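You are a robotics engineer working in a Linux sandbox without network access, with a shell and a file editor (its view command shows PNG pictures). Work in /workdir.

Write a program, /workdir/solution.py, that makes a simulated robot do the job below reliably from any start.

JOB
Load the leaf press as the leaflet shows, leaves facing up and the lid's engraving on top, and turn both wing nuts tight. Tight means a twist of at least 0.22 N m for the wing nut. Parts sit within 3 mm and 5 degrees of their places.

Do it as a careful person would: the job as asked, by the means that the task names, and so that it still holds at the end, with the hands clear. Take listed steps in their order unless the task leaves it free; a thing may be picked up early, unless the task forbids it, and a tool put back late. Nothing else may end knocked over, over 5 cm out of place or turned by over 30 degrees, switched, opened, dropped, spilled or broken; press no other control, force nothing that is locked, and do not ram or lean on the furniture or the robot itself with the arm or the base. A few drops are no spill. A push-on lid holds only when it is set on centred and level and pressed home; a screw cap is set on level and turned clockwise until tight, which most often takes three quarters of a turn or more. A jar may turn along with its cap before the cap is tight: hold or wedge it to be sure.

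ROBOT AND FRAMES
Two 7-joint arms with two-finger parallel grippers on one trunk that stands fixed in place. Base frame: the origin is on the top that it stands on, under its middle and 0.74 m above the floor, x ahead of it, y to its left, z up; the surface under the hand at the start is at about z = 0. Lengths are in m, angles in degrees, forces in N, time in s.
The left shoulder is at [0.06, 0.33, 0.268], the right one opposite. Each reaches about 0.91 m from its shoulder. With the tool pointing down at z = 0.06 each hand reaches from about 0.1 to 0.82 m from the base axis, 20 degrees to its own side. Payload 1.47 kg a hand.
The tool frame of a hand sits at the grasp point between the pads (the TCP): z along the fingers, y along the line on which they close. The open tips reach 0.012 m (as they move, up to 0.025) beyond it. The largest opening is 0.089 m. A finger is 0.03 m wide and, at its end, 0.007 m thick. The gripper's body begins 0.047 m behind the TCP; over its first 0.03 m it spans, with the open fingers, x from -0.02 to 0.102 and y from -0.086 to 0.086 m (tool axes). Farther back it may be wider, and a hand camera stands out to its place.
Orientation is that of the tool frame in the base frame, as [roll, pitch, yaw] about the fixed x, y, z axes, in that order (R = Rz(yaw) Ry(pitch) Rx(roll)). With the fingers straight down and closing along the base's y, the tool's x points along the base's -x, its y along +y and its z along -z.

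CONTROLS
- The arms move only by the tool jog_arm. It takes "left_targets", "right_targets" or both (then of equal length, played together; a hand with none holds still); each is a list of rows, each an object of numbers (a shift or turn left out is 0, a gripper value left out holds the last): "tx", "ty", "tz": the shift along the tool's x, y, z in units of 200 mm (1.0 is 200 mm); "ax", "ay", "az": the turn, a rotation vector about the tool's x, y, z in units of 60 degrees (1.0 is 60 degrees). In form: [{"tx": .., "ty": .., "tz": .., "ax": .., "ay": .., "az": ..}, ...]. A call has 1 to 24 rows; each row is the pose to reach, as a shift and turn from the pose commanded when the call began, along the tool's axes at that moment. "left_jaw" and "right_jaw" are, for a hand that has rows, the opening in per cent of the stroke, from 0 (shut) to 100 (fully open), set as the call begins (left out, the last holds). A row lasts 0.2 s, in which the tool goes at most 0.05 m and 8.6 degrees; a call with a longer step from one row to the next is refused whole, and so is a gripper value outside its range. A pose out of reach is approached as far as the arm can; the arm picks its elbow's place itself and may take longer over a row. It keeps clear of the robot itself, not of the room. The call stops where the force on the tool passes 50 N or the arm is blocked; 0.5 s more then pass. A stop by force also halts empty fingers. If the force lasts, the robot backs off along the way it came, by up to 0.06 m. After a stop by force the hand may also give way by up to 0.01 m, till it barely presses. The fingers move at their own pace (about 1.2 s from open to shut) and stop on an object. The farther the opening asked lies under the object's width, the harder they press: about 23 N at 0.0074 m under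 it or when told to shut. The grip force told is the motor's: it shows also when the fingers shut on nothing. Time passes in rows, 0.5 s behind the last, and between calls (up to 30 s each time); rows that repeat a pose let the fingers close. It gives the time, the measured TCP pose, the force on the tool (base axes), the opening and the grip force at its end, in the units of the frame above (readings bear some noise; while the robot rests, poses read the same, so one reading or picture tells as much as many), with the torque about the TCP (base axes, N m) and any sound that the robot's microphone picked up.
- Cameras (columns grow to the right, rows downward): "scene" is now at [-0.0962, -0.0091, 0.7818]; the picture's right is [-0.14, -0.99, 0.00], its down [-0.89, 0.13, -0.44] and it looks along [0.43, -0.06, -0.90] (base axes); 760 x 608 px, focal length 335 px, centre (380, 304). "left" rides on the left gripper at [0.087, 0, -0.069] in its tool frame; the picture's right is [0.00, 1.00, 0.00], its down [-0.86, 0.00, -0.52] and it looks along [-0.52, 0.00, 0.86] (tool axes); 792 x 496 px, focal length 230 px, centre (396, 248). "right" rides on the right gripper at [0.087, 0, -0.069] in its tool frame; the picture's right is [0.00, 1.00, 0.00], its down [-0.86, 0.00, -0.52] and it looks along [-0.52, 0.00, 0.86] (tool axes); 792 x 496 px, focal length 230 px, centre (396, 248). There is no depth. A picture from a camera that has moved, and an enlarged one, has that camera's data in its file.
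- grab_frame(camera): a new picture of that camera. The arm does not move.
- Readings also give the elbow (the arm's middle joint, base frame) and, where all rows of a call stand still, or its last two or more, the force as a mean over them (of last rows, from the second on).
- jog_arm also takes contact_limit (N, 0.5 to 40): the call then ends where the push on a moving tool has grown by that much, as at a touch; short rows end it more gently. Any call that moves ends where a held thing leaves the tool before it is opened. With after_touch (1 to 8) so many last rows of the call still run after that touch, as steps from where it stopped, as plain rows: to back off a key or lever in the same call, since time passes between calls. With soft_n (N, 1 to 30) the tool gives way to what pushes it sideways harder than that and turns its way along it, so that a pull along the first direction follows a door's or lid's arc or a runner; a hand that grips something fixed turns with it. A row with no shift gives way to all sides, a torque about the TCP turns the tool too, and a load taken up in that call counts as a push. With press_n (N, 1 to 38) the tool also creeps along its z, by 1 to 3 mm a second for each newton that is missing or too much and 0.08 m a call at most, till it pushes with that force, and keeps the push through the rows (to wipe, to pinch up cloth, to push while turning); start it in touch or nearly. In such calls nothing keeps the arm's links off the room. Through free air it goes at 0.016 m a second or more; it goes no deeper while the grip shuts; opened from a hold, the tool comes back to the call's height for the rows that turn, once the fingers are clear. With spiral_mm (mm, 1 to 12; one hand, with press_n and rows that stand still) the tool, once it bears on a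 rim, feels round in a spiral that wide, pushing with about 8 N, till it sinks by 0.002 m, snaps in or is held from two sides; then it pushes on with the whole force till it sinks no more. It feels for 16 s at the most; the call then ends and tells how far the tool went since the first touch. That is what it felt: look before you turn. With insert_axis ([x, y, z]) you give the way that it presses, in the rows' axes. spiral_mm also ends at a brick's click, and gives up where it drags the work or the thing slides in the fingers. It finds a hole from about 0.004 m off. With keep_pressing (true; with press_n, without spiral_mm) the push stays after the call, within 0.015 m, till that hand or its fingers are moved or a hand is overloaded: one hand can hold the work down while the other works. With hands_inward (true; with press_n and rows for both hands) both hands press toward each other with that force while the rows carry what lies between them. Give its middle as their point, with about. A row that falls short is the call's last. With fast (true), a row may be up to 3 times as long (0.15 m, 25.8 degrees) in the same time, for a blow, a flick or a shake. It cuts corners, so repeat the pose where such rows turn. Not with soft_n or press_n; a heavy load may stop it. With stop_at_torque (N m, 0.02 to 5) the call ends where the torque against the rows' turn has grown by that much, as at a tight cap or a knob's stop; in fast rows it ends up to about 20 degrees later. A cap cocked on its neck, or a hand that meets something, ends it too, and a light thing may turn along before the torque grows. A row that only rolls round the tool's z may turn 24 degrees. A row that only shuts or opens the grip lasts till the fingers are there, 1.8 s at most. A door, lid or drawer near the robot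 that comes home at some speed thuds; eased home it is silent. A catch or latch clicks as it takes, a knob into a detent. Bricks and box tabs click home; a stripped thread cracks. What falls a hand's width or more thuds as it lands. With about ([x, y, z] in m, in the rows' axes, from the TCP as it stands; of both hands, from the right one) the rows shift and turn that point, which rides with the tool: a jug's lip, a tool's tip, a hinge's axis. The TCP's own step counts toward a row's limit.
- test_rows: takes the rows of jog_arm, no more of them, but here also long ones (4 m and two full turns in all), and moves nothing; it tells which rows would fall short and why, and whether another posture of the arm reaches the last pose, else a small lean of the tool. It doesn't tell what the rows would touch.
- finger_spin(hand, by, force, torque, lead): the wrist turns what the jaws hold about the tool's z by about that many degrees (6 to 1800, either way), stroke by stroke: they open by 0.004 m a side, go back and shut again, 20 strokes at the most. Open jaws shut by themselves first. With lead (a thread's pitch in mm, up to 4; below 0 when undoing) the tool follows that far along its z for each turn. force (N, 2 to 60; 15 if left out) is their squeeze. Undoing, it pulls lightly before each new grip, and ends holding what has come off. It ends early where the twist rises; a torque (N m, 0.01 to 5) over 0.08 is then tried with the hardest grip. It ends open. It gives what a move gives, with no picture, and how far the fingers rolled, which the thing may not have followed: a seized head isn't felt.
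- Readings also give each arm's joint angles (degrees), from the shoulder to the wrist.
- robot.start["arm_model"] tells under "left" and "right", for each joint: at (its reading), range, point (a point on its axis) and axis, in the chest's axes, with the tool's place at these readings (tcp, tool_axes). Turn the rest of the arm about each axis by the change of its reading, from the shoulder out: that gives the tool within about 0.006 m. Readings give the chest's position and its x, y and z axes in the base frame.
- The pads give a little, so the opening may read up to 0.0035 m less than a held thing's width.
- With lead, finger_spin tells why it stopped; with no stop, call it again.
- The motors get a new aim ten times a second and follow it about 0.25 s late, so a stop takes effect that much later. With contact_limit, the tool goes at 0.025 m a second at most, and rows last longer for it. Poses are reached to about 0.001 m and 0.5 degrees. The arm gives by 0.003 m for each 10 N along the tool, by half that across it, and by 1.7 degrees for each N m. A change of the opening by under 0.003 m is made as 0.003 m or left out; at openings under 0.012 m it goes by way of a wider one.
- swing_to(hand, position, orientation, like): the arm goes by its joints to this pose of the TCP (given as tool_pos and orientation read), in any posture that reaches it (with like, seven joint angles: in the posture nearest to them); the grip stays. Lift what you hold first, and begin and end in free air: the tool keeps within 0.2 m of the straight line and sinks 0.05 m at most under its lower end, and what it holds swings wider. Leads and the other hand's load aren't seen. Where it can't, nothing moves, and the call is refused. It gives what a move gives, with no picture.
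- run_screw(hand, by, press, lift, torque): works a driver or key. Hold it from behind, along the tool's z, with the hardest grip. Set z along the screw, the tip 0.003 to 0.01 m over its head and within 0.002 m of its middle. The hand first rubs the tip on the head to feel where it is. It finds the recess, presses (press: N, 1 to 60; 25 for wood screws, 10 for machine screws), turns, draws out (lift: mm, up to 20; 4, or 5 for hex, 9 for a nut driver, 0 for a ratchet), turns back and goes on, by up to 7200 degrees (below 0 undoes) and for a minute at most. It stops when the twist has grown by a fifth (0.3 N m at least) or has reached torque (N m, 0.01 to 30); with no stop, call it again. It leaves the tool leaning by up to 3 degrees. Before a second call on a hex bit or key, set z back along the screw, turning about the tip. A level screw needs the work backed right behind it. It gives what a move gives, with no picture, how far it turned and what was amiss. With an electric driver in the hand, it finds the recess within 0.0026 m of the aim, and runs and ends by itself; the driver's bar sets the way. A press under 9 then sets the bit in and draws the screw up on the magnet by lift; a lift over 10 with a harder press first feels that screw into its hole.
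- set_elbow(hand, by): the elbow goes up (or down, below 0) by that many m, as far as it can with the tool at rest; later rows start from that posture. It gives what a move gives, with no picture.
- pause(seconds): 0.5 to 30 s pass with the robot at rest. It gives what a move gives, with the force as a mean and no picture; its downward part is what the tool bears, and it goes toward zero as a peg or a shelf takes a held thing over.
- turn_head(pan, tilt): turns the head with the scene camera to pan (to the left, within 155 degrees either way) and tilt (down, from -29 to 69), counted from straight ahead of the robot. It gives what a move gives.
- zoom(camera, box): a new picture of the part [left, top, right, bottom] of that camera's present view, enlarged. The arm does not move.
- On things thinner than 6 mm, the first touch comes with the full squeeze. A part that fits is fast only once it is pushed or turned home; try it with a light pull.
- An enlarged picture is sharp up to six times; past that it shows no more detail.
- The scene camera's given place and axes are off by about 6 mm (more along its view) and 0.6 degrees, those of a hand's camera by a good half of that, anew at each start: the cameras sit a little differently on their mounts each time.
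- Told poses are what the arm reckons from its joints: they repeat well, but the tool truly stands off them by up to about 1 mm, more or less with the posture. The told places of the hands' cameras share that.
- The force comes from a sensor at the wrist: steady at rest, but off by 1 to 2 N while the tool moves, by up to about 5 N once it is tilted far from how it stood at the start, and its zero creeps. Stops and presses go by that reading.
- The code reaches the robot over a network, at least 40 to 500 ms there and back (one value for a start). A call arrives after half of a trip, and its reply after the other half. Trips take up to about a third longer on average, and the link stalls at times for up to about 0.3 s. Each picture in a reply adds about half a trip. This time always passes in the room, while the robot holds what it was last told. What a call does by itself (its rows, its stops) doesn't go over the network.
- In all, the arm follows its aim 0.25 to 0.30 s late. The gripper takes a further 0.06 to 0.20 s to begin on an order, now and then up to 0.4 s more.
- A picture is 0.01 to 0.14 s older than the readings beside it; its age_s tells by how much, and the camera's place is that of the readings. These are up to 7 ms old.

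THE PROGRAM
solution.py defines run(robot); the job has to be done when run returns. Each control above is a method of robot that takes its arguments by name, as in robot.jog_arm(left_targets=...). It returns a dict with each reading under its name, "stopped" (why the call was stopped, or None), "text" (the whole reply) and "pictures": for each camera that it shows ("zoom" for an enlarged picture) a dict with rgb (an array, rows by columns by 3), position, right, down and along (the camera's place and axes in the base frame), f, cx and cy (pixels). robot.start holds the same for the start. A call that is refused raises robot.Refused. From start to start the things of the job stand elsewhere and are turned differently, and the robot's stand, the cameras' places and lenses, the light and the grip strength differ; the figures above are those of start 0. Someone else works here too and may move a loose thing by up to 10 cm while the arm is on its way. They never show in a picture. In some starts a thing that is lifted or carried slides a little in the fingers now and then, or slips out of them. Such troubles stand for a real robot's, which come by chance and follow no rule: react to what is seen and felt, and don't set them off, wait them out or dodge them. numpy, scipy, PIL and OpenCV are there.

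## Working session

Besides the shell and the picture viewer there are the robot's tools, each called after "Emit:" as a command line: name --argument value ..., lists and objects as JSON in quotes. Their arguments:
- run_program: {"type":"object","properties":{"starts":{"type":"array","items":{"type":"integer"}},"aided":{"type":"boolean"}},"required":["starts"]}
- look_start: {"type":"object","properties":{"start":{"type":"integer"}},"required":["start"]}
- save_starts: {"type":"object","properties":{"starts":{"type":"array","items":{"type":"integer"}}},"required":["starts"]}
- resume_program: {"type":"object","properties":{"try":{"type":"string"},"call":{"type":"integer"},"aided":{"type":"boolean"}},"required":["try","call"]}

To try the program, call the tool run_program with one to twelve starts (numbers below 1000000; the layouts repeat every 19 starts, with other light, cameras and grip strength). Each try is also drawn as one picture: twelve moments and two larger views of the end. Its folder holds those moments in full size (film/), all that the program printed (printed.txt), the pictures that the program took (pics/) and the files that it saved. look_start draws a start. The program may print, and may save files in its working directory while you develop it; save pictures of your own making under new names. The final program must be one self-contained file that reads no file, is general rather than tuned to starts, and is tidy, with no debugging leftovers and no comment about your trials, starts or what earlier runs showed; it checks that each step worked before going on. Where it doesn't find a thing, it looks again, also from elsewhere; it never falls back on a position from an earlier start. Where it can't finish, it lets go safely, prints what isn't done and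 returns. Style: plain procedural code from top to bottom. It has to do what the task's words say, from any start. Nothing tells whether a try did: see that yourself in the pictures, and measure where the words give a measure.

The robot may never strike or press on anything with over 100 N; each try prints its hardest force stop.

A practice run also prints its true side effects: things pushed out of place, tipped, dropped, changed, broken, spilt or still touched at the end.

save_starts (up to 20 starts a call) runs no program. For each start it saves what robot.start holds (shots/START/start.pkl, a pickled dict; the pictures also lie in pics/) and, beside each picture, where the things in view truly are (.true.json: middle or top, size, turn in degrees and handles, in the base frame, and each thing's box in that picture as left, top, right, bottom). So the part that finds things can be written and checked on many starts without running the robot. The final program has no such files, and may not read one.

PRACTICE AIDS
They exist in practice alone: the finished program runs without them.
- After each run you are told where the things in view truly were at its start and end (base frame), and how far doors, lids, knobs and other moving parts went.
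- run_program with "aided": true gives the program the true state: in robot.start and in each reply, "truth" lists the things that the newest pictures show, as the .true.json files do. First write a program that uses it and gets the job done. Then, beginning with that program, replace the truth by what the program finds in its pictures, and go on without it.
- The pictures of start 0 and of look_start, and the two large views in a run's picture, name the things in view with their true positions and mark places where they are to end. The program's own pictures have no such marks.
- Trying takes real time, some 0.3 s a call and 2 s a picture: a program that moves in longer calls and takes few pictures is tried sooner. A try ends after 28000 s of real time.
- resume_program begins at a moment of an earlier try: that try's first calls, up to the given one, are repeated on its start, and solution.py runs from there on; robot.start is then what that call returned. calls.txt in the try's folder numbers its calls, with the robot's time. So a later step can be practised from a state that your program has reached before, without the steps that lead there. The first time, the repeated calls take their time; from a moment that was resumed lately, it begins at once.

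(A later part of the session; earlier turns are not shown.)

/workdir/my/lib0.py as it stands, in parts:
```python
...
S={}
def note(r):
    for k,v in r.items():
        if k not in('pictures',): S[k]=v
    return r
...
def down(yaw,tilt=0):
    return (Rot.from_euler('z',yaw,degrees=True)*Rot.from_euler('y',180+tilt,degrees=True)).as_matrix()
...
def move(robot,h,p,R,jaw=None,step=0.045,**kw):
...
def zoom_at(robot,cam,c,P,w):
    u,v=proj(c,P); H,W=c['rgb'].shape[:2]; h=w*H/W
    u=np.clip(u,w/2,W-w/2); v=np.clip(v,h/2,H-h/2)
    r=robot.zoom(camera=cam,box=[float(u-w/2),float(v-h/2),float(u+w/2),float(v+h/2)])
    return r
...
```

View /workdir/my/m.png

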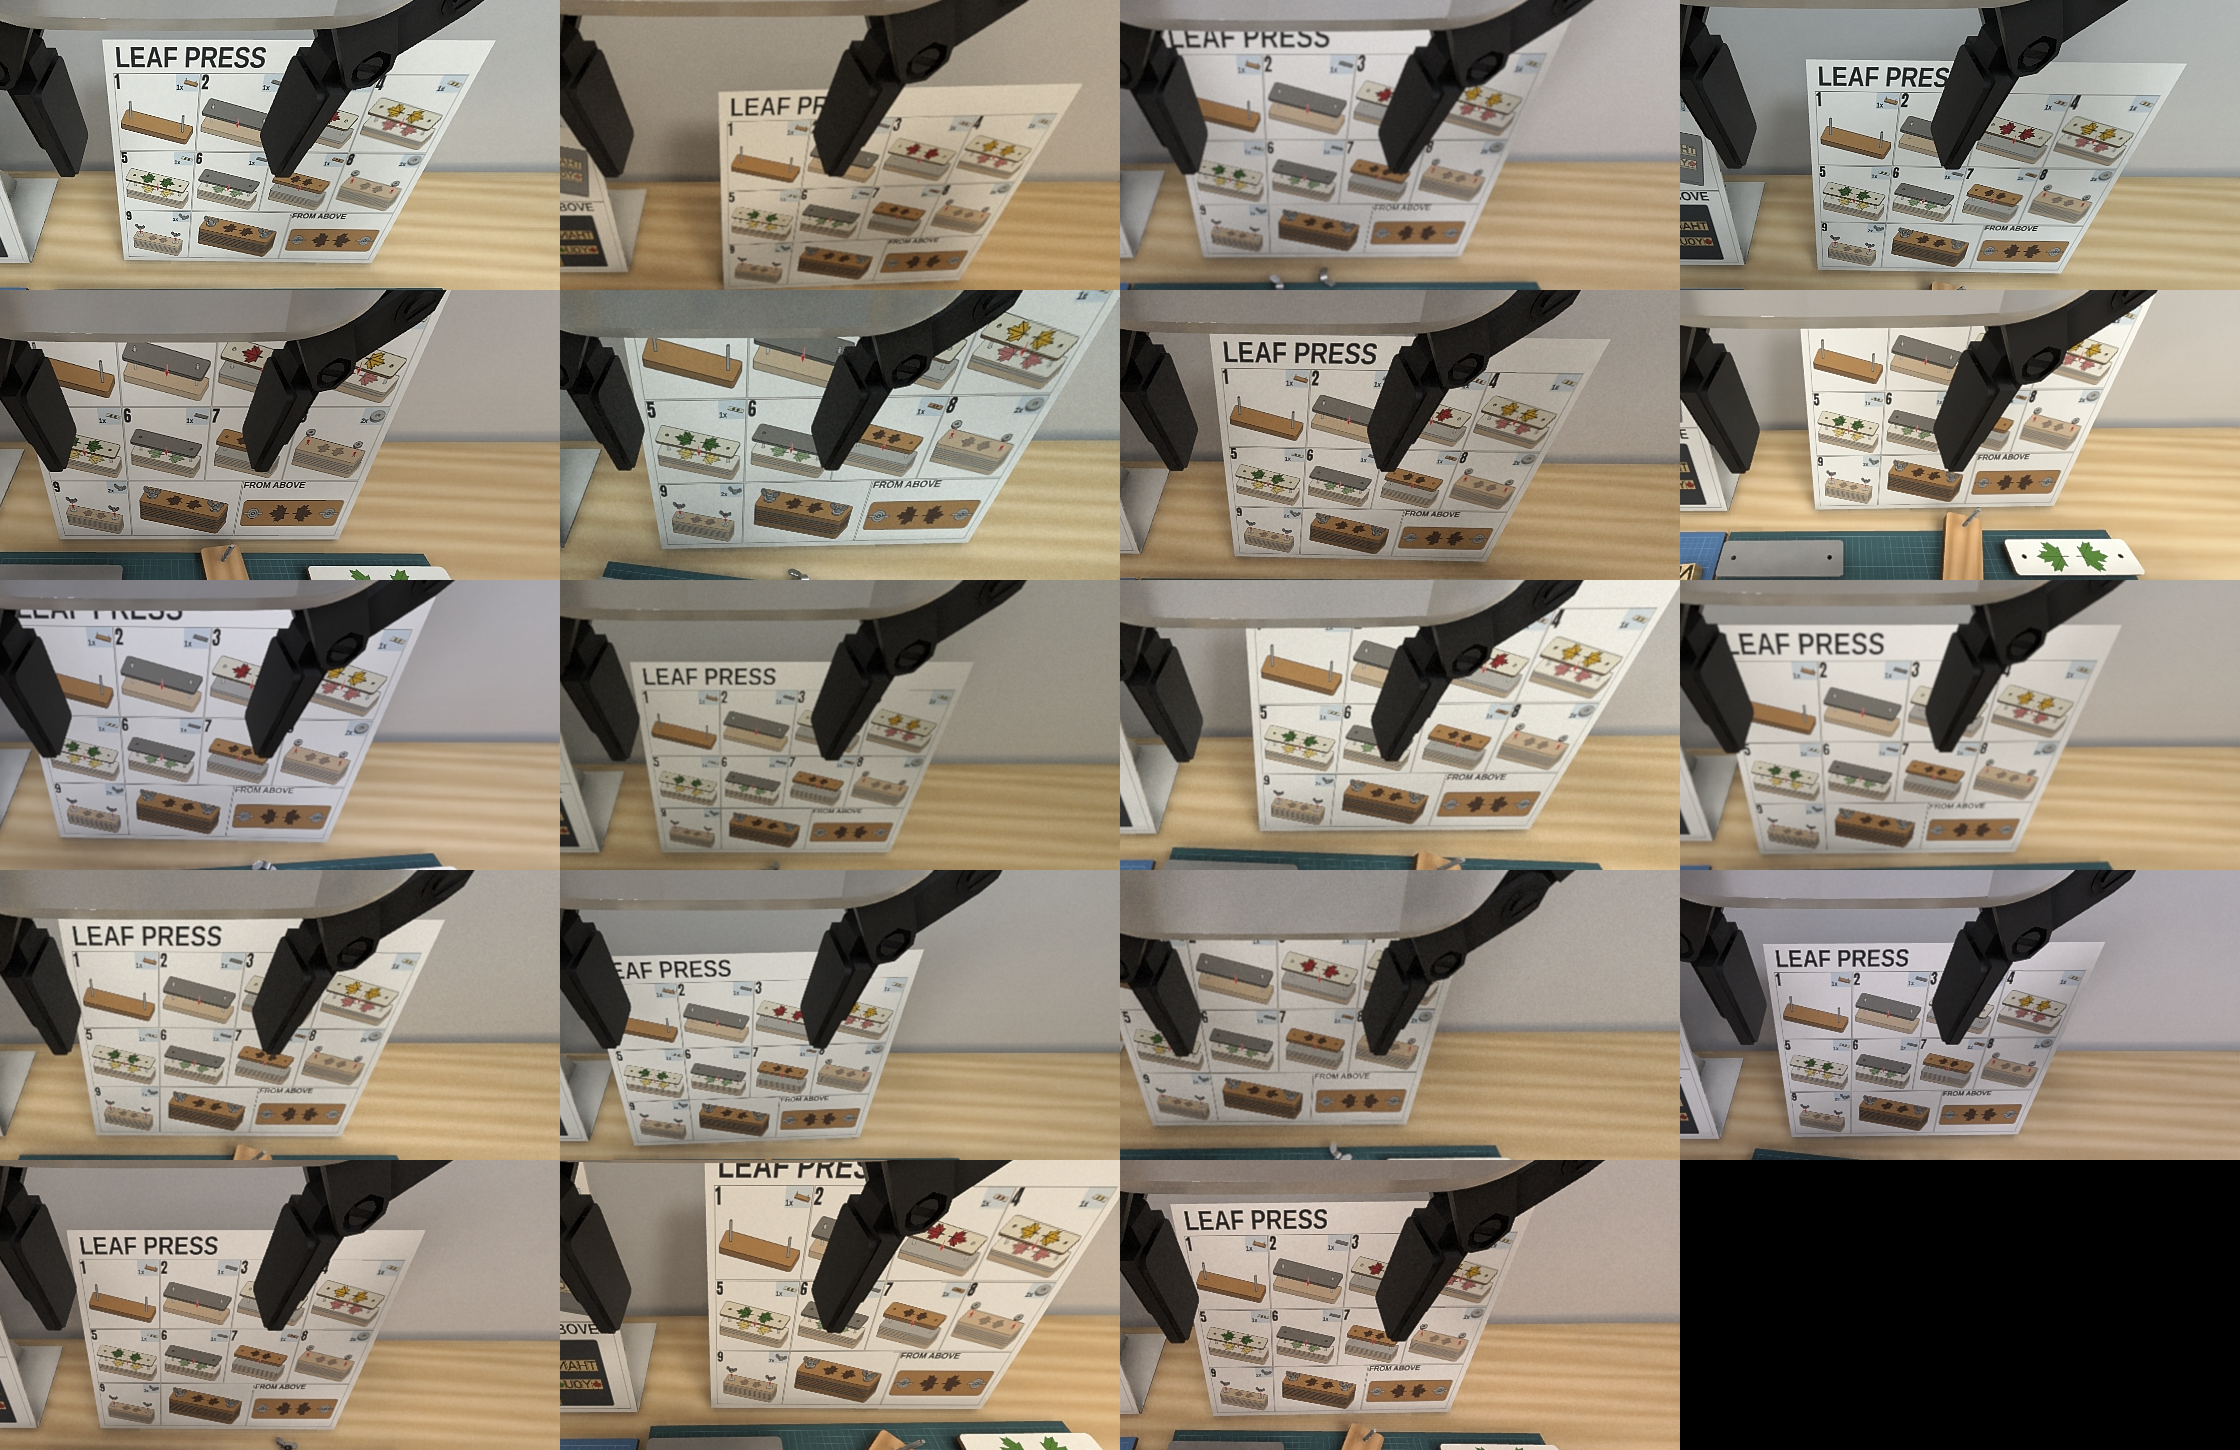

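```bash
cd /workdir; cat >> my/lib0.py <<'E'
LOG=[]
def keep(tag,r):
    c=dict(list(r['pictures'].values())[0]); c['tag']=tag
    c['S']={k:v for k,v in S.items() if k!='text'}
    c['png']=cv2.imencode('.png',c['rgb'])[1]; d=dict(c); del d['rgb']
    LOG.append(d); return c
def grab(robot,h,tag=''):
    r=robot.grab_frame(camera=h)
    if 'truth' in r: S['truth']=r['truth']
    return keep(h+':'+tag,r)
def zm(robot,h,c,P,w,tag=''):
    return keep(h+':z:'+tag,zoom_at(robot,h,c,P,w))
def dump(): pickle.dump(LOG,open('log.pkl','wb'))
def over(robot,h,P,dist,yaw,tilt=0):
    R=down(yaw,tilt); return move(robot,h,np.array(P)+[0,0,dist]-R@[0.087,0,-0.069],R)
E
cat my/lib0.py > solution.py; cat >> solution.py <<'E'
def run(robot):
    note(robot.start)
    T={t['name']:t for t in S['truth']}
    B=np.array(T['teal project board']['centre'])
    park={'left':[0.3,0.33,0.3],'right':[0.3,-0.5,0.3]}
    move(robot,'left',park['left'],down(0))
    for h in('right','left'):
        for yaw in (0,-90,-45,45,90,0):
            move(robot,h,[B[0],B[1],0.16],down(yaw)); r=robot.grab_frame(camera=h); print(r.keys()); keep(h+':cal',r)
        for d,yaw,t in (([0.06,0,0.16],0,20),([-0.05,0,0.16],0,-20),([0.05,0.1,0.10],0,0),([0.05,-0.1,0.10],0,0),([0.05,0,0.26],0,0),([0.05,0.,0.2],90,20),([0.05,0.,0.2],-90,20)):
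            move(robot,h,[B[0]+d[0],B[1]+d[1],d[2]],down(yaw,t)); grab(robot,h,'cal')
        if h=='right':
            move(robot,h,[B[0],B[1],0.16],down(0))
            for name,P,dist,w in(('nut',[0.345,-0.117,0.016],0.16,132),('red',[0.327,-0.325,0.026],0.16,300),('washer',[0.23,-0.114,0.02],0.16,132),('bolt',[0.406,-0.109-0.066,0.07],0.13,132)):
                over(robot,h,P,dist,0); c=grab(robot,h,name); zm(robot,h,c,P,w,name)
            move(robot,h,[0.3,-0.177,0.09],down(0)); c=grab(robot,h,'boltside'); zm(robot,h,c,[0.406,-0.176,0.05],132,'boltside')
            move(robot,h,[0.29,-0.177,0.09],down(0,-30)); c=grab(robot,h,'boltside'); zm(robot,h,c,[0.406,-0.176,0.05],132,'boltside')
            move(robot,h,[0.3,-0.14,0.1],down(0))
            for jaw in (100,80,60,40,25,15,0):
                move(robot,h,[0.285,-0.13,0.045],down(0),jaw=jaw); note(robot.pause(seconds=1))
                r=move(robot,h,[0.285,-0.13,0.015],down(0),step=0.002,contact_limit=3)
                note(robot.pause(seconds=0.5)); print('touch',jaw,S['right_opening'],S['right_tool_pos'],S['right_ft_force'],r['stopped'],r.keys())
                if jaw in (60,0): grab(robot,h,'touch')
            move(robot,h,[0.285,-0.13,0.1],down(0))
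            move(robot,h,[0.285,-0.13,0.16],down(0),jaw=100)
        move(robot,h,park[h],down(0))
    dump()
E
```

```text
(no output)
```

Emit:
run_program --starts '[0]' --aided true

```text
start 0: the program ran to its end; ended at 142 s after 107 calls; force stops 0; side effects: none; picture: runs/003_start0/film.png
truly, at the start (base frame, m): press base middle [0.406, -0.109, 0.041], turned 90.0 degrees; felt pad middle [0.421, 0.1, 0.024], turned -89.0 degrees; red leaf blotter middle [0.327, -0.325, 0.024], turned -89.0 degrees; yellow leaf blotter middle [0.225, 0.098, 0.024], turned -89.0 degrees; green leaf blotter middle [0.425, -0.324, 0.024], turned -89.0 degrees; felt pad middle [0.229, -0.326, 0.024], turned -89.0 degrees; press lid middle [0.323, 0.099, 0.027], turned -89.0 degrees; steel washer middle [0.23, -0.088, 0.02], turned -89.0 degrees; steel washer middle [0.231, -0.14, 0.02], turned -89.0 degrees; wing nut middle [0.345, -0.117, 0.016], turned -36.0 degrees; wing nut middle [0.128, -0.04, 0.007], turned 7.0 degrees; leaf press leaflet middle [0.618, -0.121, 0.133], turned -91.0 degrees; teal project board middle [0.325, -0.113, 0.011], turned -89.0 degrees; letter n block middle [0.4, 0.268, 0.021], turned -84.0 degrees; letter y block middle [0.325, 0.268, 0.021], turned -84.0 degrees; letter o block middle [0.4, 0.33, 0.021], turned -95.0 degrees
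truly, at the end (base frame, m): press base middle [0.406, -0.109, 0.041], turned 90.0 degrees; felt pad middle [0.421, 0.1, 0.024], turned -89.0 degrees; red leaf blotter middle [0.327, -0.325, 0.024], turned -89.0 degrees; yellow leaf blotter middle [0.225, 0.098, 0.024], turned -89.0 degrees; green leaf blotter middle [0.425, -0.324, 0.024], turned -89.0 degrees; felt pad middle [0.229, -0.326, 0.024], turned -89.0 degrees; press lid middle [0.323, 0.099, 0.027], turned -89.0 degrees; steel washer middle [0.23, -0.088, 0.02], turned -89.0 degrees; steel washer middle [0.231, -0.14, 0.02], turned -89.0 degrees; wing nut middle [0.346, -0.119, 0.016], turned -36.0 degrees; wing nut middle [0.128, -0.04, 0.007], turned 7.0 degrees; green leaf block middle [0.325, 0.33, 0.021], turned -84.0 degrees; thumb nut middle [0.25, 0.33, 0.017], turned 90.0 degrees; letter y block middle [0.325, 0.268, 0.021], turned -84.0 degrees; letter h block middle [0.25, 0.268, 0.021], turned -95.0 degrees; letter o block middle [0.4, 0.33, 0.021], turned -95.0 degrees
7.9] [-0.1, -0.2, 0.7] 0.0889 None []
dict_keys(['stopped', 'text', 'taken', 'truth', 'pictures'])
move left [ 0.325 -0.113  0.16 ] -> [0.3262, -0.1122, 0.1603] [179.9, 0.6, 90.0] [-8.6, 51.7, 86.6, 109.1, -54.1, 75.1, -175.3] [0.1, -0.1, 0.2] 0.0889 None []
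dict_keys(['stopped', 'text', 'taken', 'truth', 'pictures'])
move left [ 0.325 -0.113  0.16 ] -> [0.3244, -0.1132, 0.1596] [179.7, -0.1, 135.0] [-6.5, 43.4, 80.7, 109.3, -46.4, 70.0, -134.4] [-0.2, -0.1, -0.1] 0.0889 None []
dict_keys(['stopped', 'text', 'taken', 'truth', 'pictures'])
move left [ 0.325 -0.113  0.16 ] -> [0.3257, -0.1128, 0.1598] [179.6, 0.0, -134.9] [-0.3, 29.3, 67.6, 110.6, -30.8, 61.6, -54.4] [0.1, 0.2, 0.5] 0.0889 None []
dict_keys(['stopped', 'text', 'taken', 'truth', 'pictures'])
move left [ 0.325 -0.113  0.16 ] -> [0.3251, -0.1133, 0.1603] [-179.6, -0.1, -89.9] [6.0, 22.6, 58.8, 112.0, -23.2, 57.8, -14.3] [-0.5, -0.3, 0.5] 0.0889 None []
dict_keys(['stopped', 'text', 'taken', 'truth', 'pictures'])
move left [ 0.325 -0.113  0.16 ] -> [0.3235, -0.1133, 0.1603] [179.9, -0.1, 179.4] [-4.7, 36.3, 75.4, 110.2, -39.0, 65.3, -94.4] [-0.2, -0.3, -0.1] 0.0889 None []
dict_keys(['stopped', 'text', 'taken', 'truth', 'pictures'])
move left [ 0.385 -0.113  0.16 ] -> [0.3855, -0.1123, 0.1595] [-180.0, -20.3, -179.8] [0.9, 52.0, 69.1, 86.5, -29.6, 81.9, -108.7] [0.2, 0.4, -0.1] 0.0889 None []
move left [ 0.275 -0.113  0.16 ] -> [0.2754, -0.1124, 0.1596] [-179.8, 19.9, -179.8] [-1.7, 20.5, 77.4, 123.4, -48.9, 56.8, -76.3] [-0.1, 0.0, 0.3] 0.0889 None []
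move left [ 0.375 -0.013  0.1  ] -> [0.3747, -0.0129, 0.0997] [-180.0, 0.1, 179.9] [-23.7, 34.7, 75.9, 125.2, -43.2, 54.0, -101.9] [0.1, 0.0, 0.0] 0.0889 None []
move left [ 0.375 -0.213  0.1  ] -> [0.3767, -0.2137, 0.1017] [-180.0, 0.3, 179.9] [21.9, 54.0, 57.2, 81.6, -46.8, 69.7, -95.6] [-0.3, 0.1, 0.3] 0.0889 None []
move left [ 0.375 -0.113  0.26 ] -> [0.3739, -0.1134, 0.2594] [180.0, 0.0, -180.0] [-3.4, 33.1, 75.6, 93.6, -32.6, 79.1, -103.6] [-0.3, 0.1, 0.6] 0.0889 None []
move left [ 0.375 -0.113  0.2  ] -> [0.3757, -0.1123, 0.1998] [179.8, -20.0, -89.6] [-18.0, 17.4, 72.3, 120.5, -6.7, 38.3, -33.7] [-0.4, 0.6, 0.6] 0.0889 None []
move left [ 0.375 -0.113  0.2  ] -> [0.3745, -0.1132, 0.199] [179.9, -20.0, 90.1] [36.9, 33.8, 31.5, 78.4, -24.7, 91.4, 160.4] [0.5, -0.2, -0.2] 0.0889 None []
move left [0.3  0.33 0.3 ] -> [0.3012, 0.3298, 0.3014] [-179.8, 0.1, 179.7] [-28.5, -51.6, 18.2, 142.9, 14.4, 87.3, 162.1] [-0.1, -0.1, 0.5] 0.0889 None []
```

```bash
cd /workdir; ls runs/003_start0; grep -v dict_keys runs/003_start0/printed.txt | cut -c1-260 | head -52; cat > my/ld.py <<'E'
import pickle,numpy as np,cv2,glob,json
from scipy.spatial.transform import Rotation as Rot
from PIL import Image
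np.set_printoptions(precision=4,suppress=True,linewidth=200)
def load(run):
    L=pickle.load(open(glob.glob(f'/workdir/runs/{run}*/**/log.pkl',recursive=True)[0],'rb'))
    for c in L: c['rgb']=cv2.imdecode(c['png'],1)
    return L
def tool(c,h):
    return np.array(c['S'][h+'_tool_pos']),Rot.from_euler('xyz',c['S'][h+'_orientation'],degrees=True).as_matrix()
def mont(ims,cols,out='/workdir/my/m.png',sc=1):
    ims=[cv2.resize(i,None,fx=sc,fy=sc,interpolation=cv2.INTER_AREA if sc<1 else cv2.INTER_CUBIC) if sc!=1 else i for i in ims]
    ims=[np.dstack([i]*3) if i.ndim==2 else i for i in ims]
    h=max(i.shape[0] for i in ims); w=max(i.shape[1] for i in ims)
    W=np.zeros((h*((len(ims)+cols-1)//cols),w*cols,3),np.uint8)
    for k,i in enumerate(ims): W[k//cols*h:k//cols*h+i.shape[0],k%cols*w:k%cols*w+i.shape[1]]=i
    Image.fromarray(W).save(out)
E
cd my; python3 -c "
from ld import *
L=load('003')
for i,c in enumerate(L):
    h=c['tag'].split(':')[0]; p,R=tool(c,h)
    print(i,c['tag'],R.T@(c['position']-p),R.T@c['along'],R.T@c['right'],c['f'],c['cx'],c['cy'])
mont([c['rgb'] for c in L if ':z:' in c['tag'] or 'touch' in c['tag']],2)
"
```

```text
calls.txt
film
film.png
log.pkl
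pics
printed.txt
solution.py
move left [0.3  0.33 0.3 ] -> [0.2998, 0.33, 0.2995] [-179.9, 0.0, 180.0] [25.1, -51.2, -16.3, 143.5, -12.5, 86.6, -164.5] [0.2, -0.2, 0.4] 0.0889 None []
move right [ 0.325 -0.113  0.16 ] -> [0.3251, -0.1132, 0.16] [-179.6, -0.1, -179.9] [78.4, -24.4, -38.0, 147.7, -18.7, 53.8, -125.7] [0.1, 0.2, 0.1] 0.0889 None []
move right [ 0.325 -0.113  0.16 ] -> [0.3248, -0.1128, 0.1598] [179.7, -0.3, 89.6] [62.3, -21.5, -22.6, 148.8, -10.3, 51.3, -42.0] [-0.1, -0.1, 0.0] 0.0889 None []
move right [ 0.325 -0.113  0.16 ] -> [0.325, -0.1129, 0.16] [180.0, -0.2, 135.5] [69.1, -22.3, -29.3, 148.1, -13.2, 52.4, -85.5] [-0.2, 0.2, -0.2] 0.0889 None []
move right [ 0.325 -0.113  0.16 ] -> [0.325, -0.1135, 0.1601] [180.0, -0.2, -135.3] [86.9, -27.8, -46.0, 147.3, -24.0, 55.5, -166.1] [-0.4, 0.2, 0.1] 0.0889 None []
move right [ 0.325 -0.113  0.16 ] -> [0.3255, -0.1128, 0.1596] [179.9, 0.1, -90.1] [130.5, -87.9, -65.6, 141.2, -69.2, 103.2, -175.3] [0.0, 0.4, 0.2] 0.0889 None []
move right [ 0.325 -0.113  0.16 ] -> [0.3248, -0.1128, 0.1605] [-179.8, 0.4, 180.0] [124.7, -74.7, -67.1, 142.3, -63.1, 91.3, -89.6] [0.1, -0.1, -0.3] 0.0889 None []
move right [ 0.385 -0.113  0.16 ] -> [0.3845, -0.113, 0.1592] [179.5, -20.2, -179.5] [134.1, -76.6, -77.5, 118.5, -52.4, 98.9, -103.3] [0.2, 0.2, -0.1] 0.0889 None []
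move right [ 0.275 -0.113  0.16 ] -> [0.2752, -0.1124, 0.1605] [-179.8, 20.0, 179.9] [121.2, -70.2, -55.5, 159.1, -70.8, 88.1, -74.3] [-0.3, -0.3, 0.2] 0.0889 None []
move right [ 0.375 -0.013  0.1  ] -> [0.3752, -0.0134, 0.0997] [180.0, -0.1, -179.9] [147.2, -69.6, -86.1, 125.7, -71.0, 81.3, -87.9] [0.1, -0.1, 0.1] 0.0889 None []
move right [ 0.375 -0.213  0.1  ] -> [0.3742, -0.2134, 0.1007] [179.9, 0.2, 179.8] [104.0, -77.0, -76.4, 147.7, -71.8, 86.0, -107.1] [0.2, 0.2, 0.2] 0.0889 None []
move right [ 0.375 -0.113  0.26 ] -> [0.3755, -0.1129, 0.2584] [-179.9, -0.2, -179.9] [125.5, -63.1, -60.7, 125.0, -51.2, 95.8, -100.6] [-0.1, -0.3, 0.0] 0.0889 None []
move right [ 0.375 -0.113  0.2  ] -> [0.3758, -0.1129, 0.2005] [-179.9, -20.1, -90.0] [150.8, -79.5, -66.4, 118.1, -67.4, 125.2, -175.4] [0.0, -0.1, -0.1] 0.0889 None []
move right [ 0.375 -0.113  0.2  ] -> [0.376, -0.1126, 0.1998] [179.9, -19.9, -81.2] [168.1, -107.1, -48.4, 118.4, -84.3, 154.2, -175.6] [-0.1, -0.1, -0.1] 0.0889 None []
move right [ 0.325 -0.113  0.16 ] -> [0.3245, -0.1128, 0.1605] [-179.9, 0.0, -179.8] [135.0, -96.2, -63.2, 140.5, -72.6, 111.8, -82.8] [-0.1, -0.2, -0.1] 0.0889 None []
move right [ 0.432 -0.117  0.107] -> [0.433, -0.1178, 0.1079] [-179.8, -0.2, 179.8] [134.0, -95.1, -74.3, 127.8, -84.2, 105.7, -98.0] [0.1, 0.2, 0.0] 0.0889 None []
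move right [ 0.414 -0.325  0.117] -> [0.4133, -0.3235, 0.1164] [179.9, 0.2, 179.9] [94.0, -95.8, -71.5, 142.4, -78.8, 105.7, -123.0] [-0.2, -0.1, 0.3] 0.0889 None []
move right [ 0.317 -0.114  0.111] -> [0.3161, -0.1157, 0.1106] [179.9, 0.2, 179.9] [126.6, -87.5, -73.4, 146.8, -74.8, 96.8, -85.3] [0.2, 0.1, 0.3] 0.0889 None []
move right [ 0.493 -0.175  0.131] -> [0.4931, -0.1738, 0.132] [179.9, 0.0, -179.6] [127.3, -86.0, -75.4, 120.5, -79.0, 100.4, -111.1] [0.0, -0.1, 0.2] 0.0889 None []
move right [ 0.3   -0.177  0.09 ] -> [0.3005, -0.1772, 0.0895] [179.9, -0.1, 180.0] [110.5, -92.2, -74.7, 156.7, -76.6, 98.0, -92.1] [-0.1, -0.1, 0.1] 0.0889 None []
move right [ 0.29  -0.177  0.09 ] -> [0.29, -0.176, 0.0897] [-179.7, 30.3, -180.0] [104.8, -87.9, -71.7, 177.9, -101.2, 95.5, -78.2] [-0.2, 0.1, 0.2] 0.0889 None []
move right [ 0.3  -0.14  0.1 ] -> [0.2998, -0.14, 0.1001] [-179.8, -0.1, 180.0] [120.8, -90.0, -73.6, 152.1, -75.3, 97.8, -86.2] [0.3, 0.1, -0.3] 0.0889 None []
move right [ 0.285 -0.13   0.045] -> [0.2855, -0.1301, 0.0453] [179.8, -0.2, 179.9] [120.9, -91.1, -84.8, 155.4, -85.6, 92.9, -83.6] [-0.1, -0.1, 0.0] 0.0889 None []
move right [ 0.285 -0.13   0.015] -> [0.2854, -0.1299, 0.0216] [-179.9, -0.1, -180.0] [121.1, -90.5, -89.9, 155.4, -90.0, 90.6, -83.5] [-0.5, -0.4, 1.1] 0.0889 stopped in row 15 (right hand): the force on the tool changed by as much as was asked; the commanded
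move right [ 0.285 -0.13   0.045] -> [0.2845, -0.1304, 0.045] [179.9, 0.1, 179.9] [120.8, -89.7, -84.9, 155.6, -85.3, 91.8, -83.4] [0.2, 0.0, 0.2] 0.0707 None []
move right [ 0.285 -0.13   0.015] -> [0.2853, -0.1301, 0.0275] [180.0, 0.1, 179.9] [120.8, -90.1, -88.7, 155.7, -88.9, 90.6, -83.4] [0.2, 0.2, 1.0] 0.0707 stopped in row 11 (right hand): the force on the tool changed by as much as was asked; the commanded pose
move right [ 0.285 -0.13   0.045] -> [0.2845, -0.1301, 0.0447] [180.0, 0.1, -180.0] [120.9, -89.5, -84.9, 155.6, -85.2, 91.6, -83.4] [0.1, -0.1, 0.0] 0.0528 None []
move right [ 0.285 -0.13   0.015] -> [0.2847, -0.1298, 0.0313] [180.0, 0.0, -180.0] [120.9, -89.1, -87.8, 155.7, -87.7, 90.1, -83.4] [-0.1, 0.3, 1.0] 0.0528 stopped in row 9 (right hand): the force on the tool changed by as much as was asked; the commanded pos
move right [ 0.285 -0.13   0.045] -> [0.2854, -0.1302, 0.045] [180.0, 0.1, -180.0] [120.9, -88.6, -84.9, 155.5, -84.8, 90.8, -83.5] [0.1, 0.2, 0.2] 0.0359 None []
move right [ 0.285 -0.13   0.015] -> [0.2848, -0.1298, 0.0335] [180.0, 0.1, -180.0] [120.9, -88.3, -87.4, 155.6, -87.0, 89.6, -83.5] [0.0, 0.0, 0.8] 0.0359 stopped in row 8 (right hand): the force on the tool changed by as much as was asked; the commanded pose
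move right [ 0.285 -0.13   0.045] -> [0.2849, -0.1301, 0.0447] [180.0, 0.1, -180.0] [120.8, -87.9, -85.0, 155.5, -84.6, 90.2, -83.6] [0.1, 0.0, 0.0] 0.0221 None []
move right [ 0.285 -0.13   0.015] -> [0.2847, -0.1299, 0.0343] [180.0, 0.0, -180.0] [120.8, -87.7, -87.3, 155.6, -86.6, 89.0, -83.5] [-0.1, 0.1, 0.7] 0.0221 stopped in row 7 (right hand): the force on the tool changed by as much as was asked; the commanded pos
move right [ 0.285 -0.13   0.045] -> [0.2847, -0.1305, 0.0446] [-180.0, 0.1, -179.5] [120.6, -87.3, -85.0, 155.6, -84.4, 89.6, -84.2] [0.3, -0.1, 0.0] 0.0133 None []
move right [ 0.285 -0.13   0.015] -> [0.2858, -0.1304, 0.0342] [-179.9, 0.0, -180.0] [120.7, -87.1, -87.3, 155.5, -86.4, 88.5, -83.7] [-0.4, 0.3, 0.9] 0.0133 stopped in row 7 (right hand): the force on the tool changed by as much as was asked; the commanded po
move right [ 0.285 -0.13   0.045] -> [0.2843, -0.1304, 0.0449] [-179.9, 0.0, -180.0] [120.7, -86.7, -85.0, 155.6, -84.1, 89.1, -83.6] [-0.1, 0.2, 0.3] 0.0 None []
move right [ 0.285 -0.13   0.015] -> [0.2843, -0.1301, 0.0333] [-179.9, 0.0, -180.0] [120.8, -86.4, -87.5, 155.7, -86.3, 87.8, -83.5] [0.2, -0.2, 0.9] 0.0 stopped in row 8 (right hand): the force on the tool changed by as much as was asked; the commanded pose 
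move right [ 0.285 -0.13   0.1  ] -> [0.286, -0.1292, 0.0999] [179.9, 0.1, 179.9] [121.4, -85.4, -73.7, 153.4, -73.5, 93.0, -84.0] [0.2, 0.0, 0.2] 0.0 None []
move right [ 0.285 -0.13   0.16 ] -> [0.2854, -0.1299, 0.1602] [-179.8, -0.5, -179.7] [123.6, -83.4, -63.0, 148.5, -62.8, 98.1, -84.6] [0.6, 0.5, 0.4] 0.0629 None []
move right [ 0.3 -0.5  0.3] -> [0.2987, -0.5005, 0.2997] [179.8, 0.0, -179.9] [83.6, -100.3, -33.6, 127.4, -56.6, 139.4, -138.8] [0.2, -0.1, 0.0] 0.0889 None []
move left [ 0.325 -0.113  0.16 ] -> [0.3244, -0.1138, 0.1603] [179.8, -0.1, -179.9] [45.8, 13.4, 14.3, 112.2, -4.0, 55.1, -117.9] [-0.1, -0.2, 0.7] 0.0889 None []
move left [ 0.325 -0.113  0.16 ] -> [0.3262, -0.1122, 0.1603] [179.9, 0.6, 90.0] [-8.6, 51.7, 86.6, 109.1, -54.1, 75.1, -175.3] [0.1, -0.1, 0.2] 0.0889 None []
move left [ 0.325 -0.113  0.16 ] -> [0.3244, -0.1132, 0.1596] [179.7, -0.1, 135.0] [-6.5, 43.4, 80.7, 109.3, -46.4, 70.0, -134.4] [-0.2, -0.1, -0.1] 0.0889 None []
move left [ 0.325 -0.113  0.16 ] -> [0.3257, -0.1128, 0.1598] [179.6, 0.0, -134.9] [-0.3, 29.3, 67.6, 110.6, -30.8, 61.6, -54.4] [0.1, 0.2, 0.5] 0.0889 None []
move left [ 0.325 -0.113  0.16 ] -> [0.3251, -0.1133, 0.1603] [-179.6, -0.1, -89.9] [6.0, 22.6, 58.8, 112.0, -23.2, 57.8, -14.3] [-0.5, -0.3, 0.5] 0.0889 None []
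move left [ 0.325 -0.113  0.16 ] -> [0.3235, -0.1133, 0.1603] [179.9, -0.1, 179.4] [-4.7, 36.3, 75.4, 110.2, -39.0, 65.3, -94.4] [-0.2, -0.3, -0.1] 0.0889 None []
move left [ 0.385 -0.113  0.16 ] -> [0.3855, -0.1123, 0.1595] [-180.0, -20.3, -179.8] [0.9, 52.0, 69.1, 86.5, -29.6, 81.9, -108.7] [0.2, 0.4, -0.1] 0.0889 None []
move left [ 0.275 -0.113  0.16 ] -> [0.2754, -0.1124, 0.1596] [-179.8, 19.9, -179.8] [-1.7, 20.5, 77.4, 123.4, -48.9, 56.8, -76.3] [-0.1, 0.0, 0.3] 0.0889 None []
move left [ 0.375 -0.013  0.1  ] -> [0.3747, -0.0129, 0.0997] [-180.0, 0.1, 179.9] [-23.7, 34.7, 75.9, 125.2, -43.2, 54.0, -101.9] [0.1, 0.0, 0.0] 0.0889 None []
move left [ 0.375 -0.213  0.1  ] -> [0.3767, -0.2137, 0.1017] [-180.0, 0.3, 179.9] [21.9, 54.0, 57.2, 81.6, -46.8, 69.7, -95.6] [-0.3, 0.1, 0.3] 0.0889 None []
move left [ 0.375 -0.113  0.26 ] -> [0.3739, -0.1134, 0.2594] [180.0, 0.0, -180.0] [-3.4, 33.1, 75.6, 93.6, -32.6, 79.1, -103.6] [-0.3, 0.1, 0.6] 0.0889 None []
move left [ 0.375 -0.113  0.2  ] -> [0.3757, -0.1123, 0.1998] [179.8, -20.0, -89.6] [-18.0, 17.4, 72.3, 120.5, -6.7, 38.3, -33.7] [-0.4, 0.6, 0.6] 0.0889 None []
move left [ 0.375 -0.113  0.2  ] -> [0.3745, -0.1132, 0.199] [179.9, -20.0, 90.1] [36.9, 33.8, 31.5, 78.4, -24.7, 91.4, 160.4] [0.5, -0.2, -0.2] 0.0889 None []
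0 right:cal [ 0.087  -0.0005 -0.0691] [-0.5181  0.0027  0.8553] [ 0.0014  1.     -0.0022] 229.7 396.0 248.0
1 right:cal [ 0.0863 -0.0002 -0.0695] [-0.5163  0.0006  0.8565] [0.0014 1.     0.0001] 229.7 396.0 248.0
2 right:cal [ 0.0865 -0.0002 -0.0695] [-0.5169 -0.0009  0.8561] [-0.0009  1.      0.0005] 229.7 396.0 248.0
3 right:cal [ 0.0867 -0.     -0.07  ] [-0.5167  0.0001  0.8561] [-0.0001  1.     -0.0002] 229.7 396.0 248.0
4 right:cal [ 0.0866  0.0006 -0.0696] [-0.5166 -0.0007  0.8562] [0.0002 1.     0.0009] 229.7 396.0 248.0
5 right:cal [ 0.0868 -0.0004 -0.0693] [-0.5167  0.0014  0.856 ] [ 0.0016  1.     -0.0007] 229.7 396.0 248.0
6 right:cal [ 0.0868 -0.0001 -0.0695] [-0.5181 -0.0004  0.8553] [-0.0015  1.     -0.0003] 229.7 396.0 248.0
7 right:cal [ 0.0866 -0.0002 -0.0696] [-0.5162  0.0001  0.8565] [ 0.0001  1.     -0.0001] 229.7 396.0 248.0
8 right:cal [ 0.087  -0.0002 -0.0693] [-0.518   0.0009  0.8554] [ 0.0006  1.     -0.0007] 229.7 396.0 248.0
9 right:cal [ 0.0872 -0.0001 -0.0692] [-0.5169 -0.0017  0.856 ] [-0.0008  1.      0.0014] 229.7 396.0 248.0
10 right:cal [ 0.0871 -0.0002 -0.0696] [-0.5174  0.0006  0.8557] [0.001  1.     0.0001] 229.7 396.0 248.0
11 right:cal [ 0.0865  0.0002 -0.0694] [-0.5168 -0.0002  0.856 ] [-0.0011  1.     -0.0005] 229.7 396.0 248.0
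12 right:cal [ 0.0869  0.001  -0.0699] [-0.5156 -0.0007  0.8569] [0.0006 1.     0.0013] 229.7 396.0 248.0
13 right:nut [ 0.0872 -0.0002 -0.0694] [-0.5187  0.0005  0.8549] [ 0.0008  1.     -0.0001] 229.7 396.0 248.0
14 right:z:nut [ 0.0874 -0.0001 -0.0694] [-0.5197  0.0009  0.8543] [ 0.0007  1.     -0.0006] 1377.8 385.8 1089.2
15 right:red [ 0.0873 -0.0002 -0.0695] [-0.5168  0.0004  0.8561] [0.001  1.     0.0002] 229.7 396.0 248.0
16 right:z:red [ 0.0873 -0.0002 -0.0695] [-0.5168  0.0004  0.8561] [0.0009 1.     0.0002] 606.5 402.9 610.7
17 right:washer [ 0.0868 -0.0004 -0.0697] [-0.5177  0.0012  0.8555] [ 0.0015  1.     -0.0005] 229.7 396.0 248.0
18 right:z:washer [ 0.0868 -0.0004 -0.0697] [-0.5176  0.0012  0.8556] [ 0.0015  1.     -0.0005] 1377.8 378.6 1077.8
19 right:bolt [ 0.0867 -0.0001 -0.0694] [-0.5171  0.0006  0.8559] [-0.0002  1.     -0.0009] 229.7 396.0 248.0
20 right:z:bolt [ 0.0867 -0.0001 -0.0694] [-0.517   0.0005  0.8559] [-0.0002  1.     -0.0008] 1377.8 405.0 1086.2
21 right:boltside [ 0.0869 -0.0001 -0.0692] [-0.5171 -0.0001  0.8559] [0.0001 1.     0.    ] 229.7 396.0 248.0
22 right:z:boltside [ 0.0869 -0.0001 -0.0693] [-0.5172 -0.0001  0.8559] [0. 1. 0.] 1377.8 387.6 -529.6
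23 right:boltside [ 0.0867 -0.0003 -0.0696] [-0.5171 -0.0001  0.856 ] [-0.0002  1.     -0.0001] 229.7 396.0 248.0
24 right:z:boltside [ 0.0866 -0.0003 -0.0696] [-0.5171 -0.0001  0.856 ] [-0.0002  1.     -0.    ] 1377.8 391.2 -112.2
25 right:touch [ 0.087  -0.0001 -0.0699] [-0.5165  0.0002  0.8563] [-0.0002  1.     -0.0004] 229.7 396.0 248.0
26 right:touch [ 0.0871 -0.0002 -0.0695] [-0.5177  0.0015  0.8555] [ 0.0009  1.     -0.001 ] 229.7 396.0 248.0
27 left:cal [ 0.087  -0.001  -0.0685] [-0.517  -0.0009  0.8559] [-0.0006  1.      0.0006] 229.7 396.0 248.0
28 left:cal [ 0.0848 -0.0002 -0.0695] [-0.5147  0.0015  0.8573] [ 0.0011  1.     -0.0012] 229.7 396.0 248.0
29 left:cal [ 0.0858 -0.0008 -0.0693] [-0.517   0.0012  0.856 ] [0.003  1.     0.0003] 229.7 396.0 248.0
30 left:cal [ 0.088  -0.0007 -0.0692] [-0.517  -0.0001  0.8559] [-0.0006  1.     -0.0002] 229.7 396.0 248.0
31 left:cal [ 0.0881  0.0007 -0.0693] [-0.5169 -0.0004  0.856 ] [-0.001  1.     0.   ] 229.7 396.0 248.0
32 left:cal [ 0.0863 -0.0015 -0.0688] [-0.5172  0.0015  0.8558] [ 0.0024  1.     -0.0004] 229.7 396.0 248.0
33 left:cal [ 0.0862 -0.0014 -0.069 ] [-0.5181  0.0012  0.8553] [ 0.0018  1.     -0.0004] 229.7 396.0 248.0
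34 left:cal [ 0.0869 -0.0015 -0.069 ] [-0.5177 -0.0002  0.8556] [0.0008 1.     0.0007] 229.7 396.0 248.0
35 left:cal [ 0.0866 -0.0015 -0.0687] [-0.5179  0.0004  0.8555] [0.0014 1.     0.0003] 229.7 396.0 248.0
36 left:cal [ 0.0869 -0.0014 -0.0692] [-0.5171  0.0012  0.8559] [ 0.001   1.     -0.0008] 229.7 396.0 248.0
37 left:cal [ 0.0868 -0.0018 -0.069 ] [-0.5169 -0.0004  0.8561] [0.0001 1.     0.0005] 229.7 396.0 248.0
38 left:cal [ 0.088   0.0001 -0.0686] [-0.5177 -0.0012  0.8556] [-0.0006  1.      0.0011] 229.7 396.0 248.0
39 left:cal [ 0.0852  0.0002 -0.0698] [-0.5179  0.0016  0.8554] [ 0.0013  1.     -0.001 ] 229.7 396.0 248.0
```

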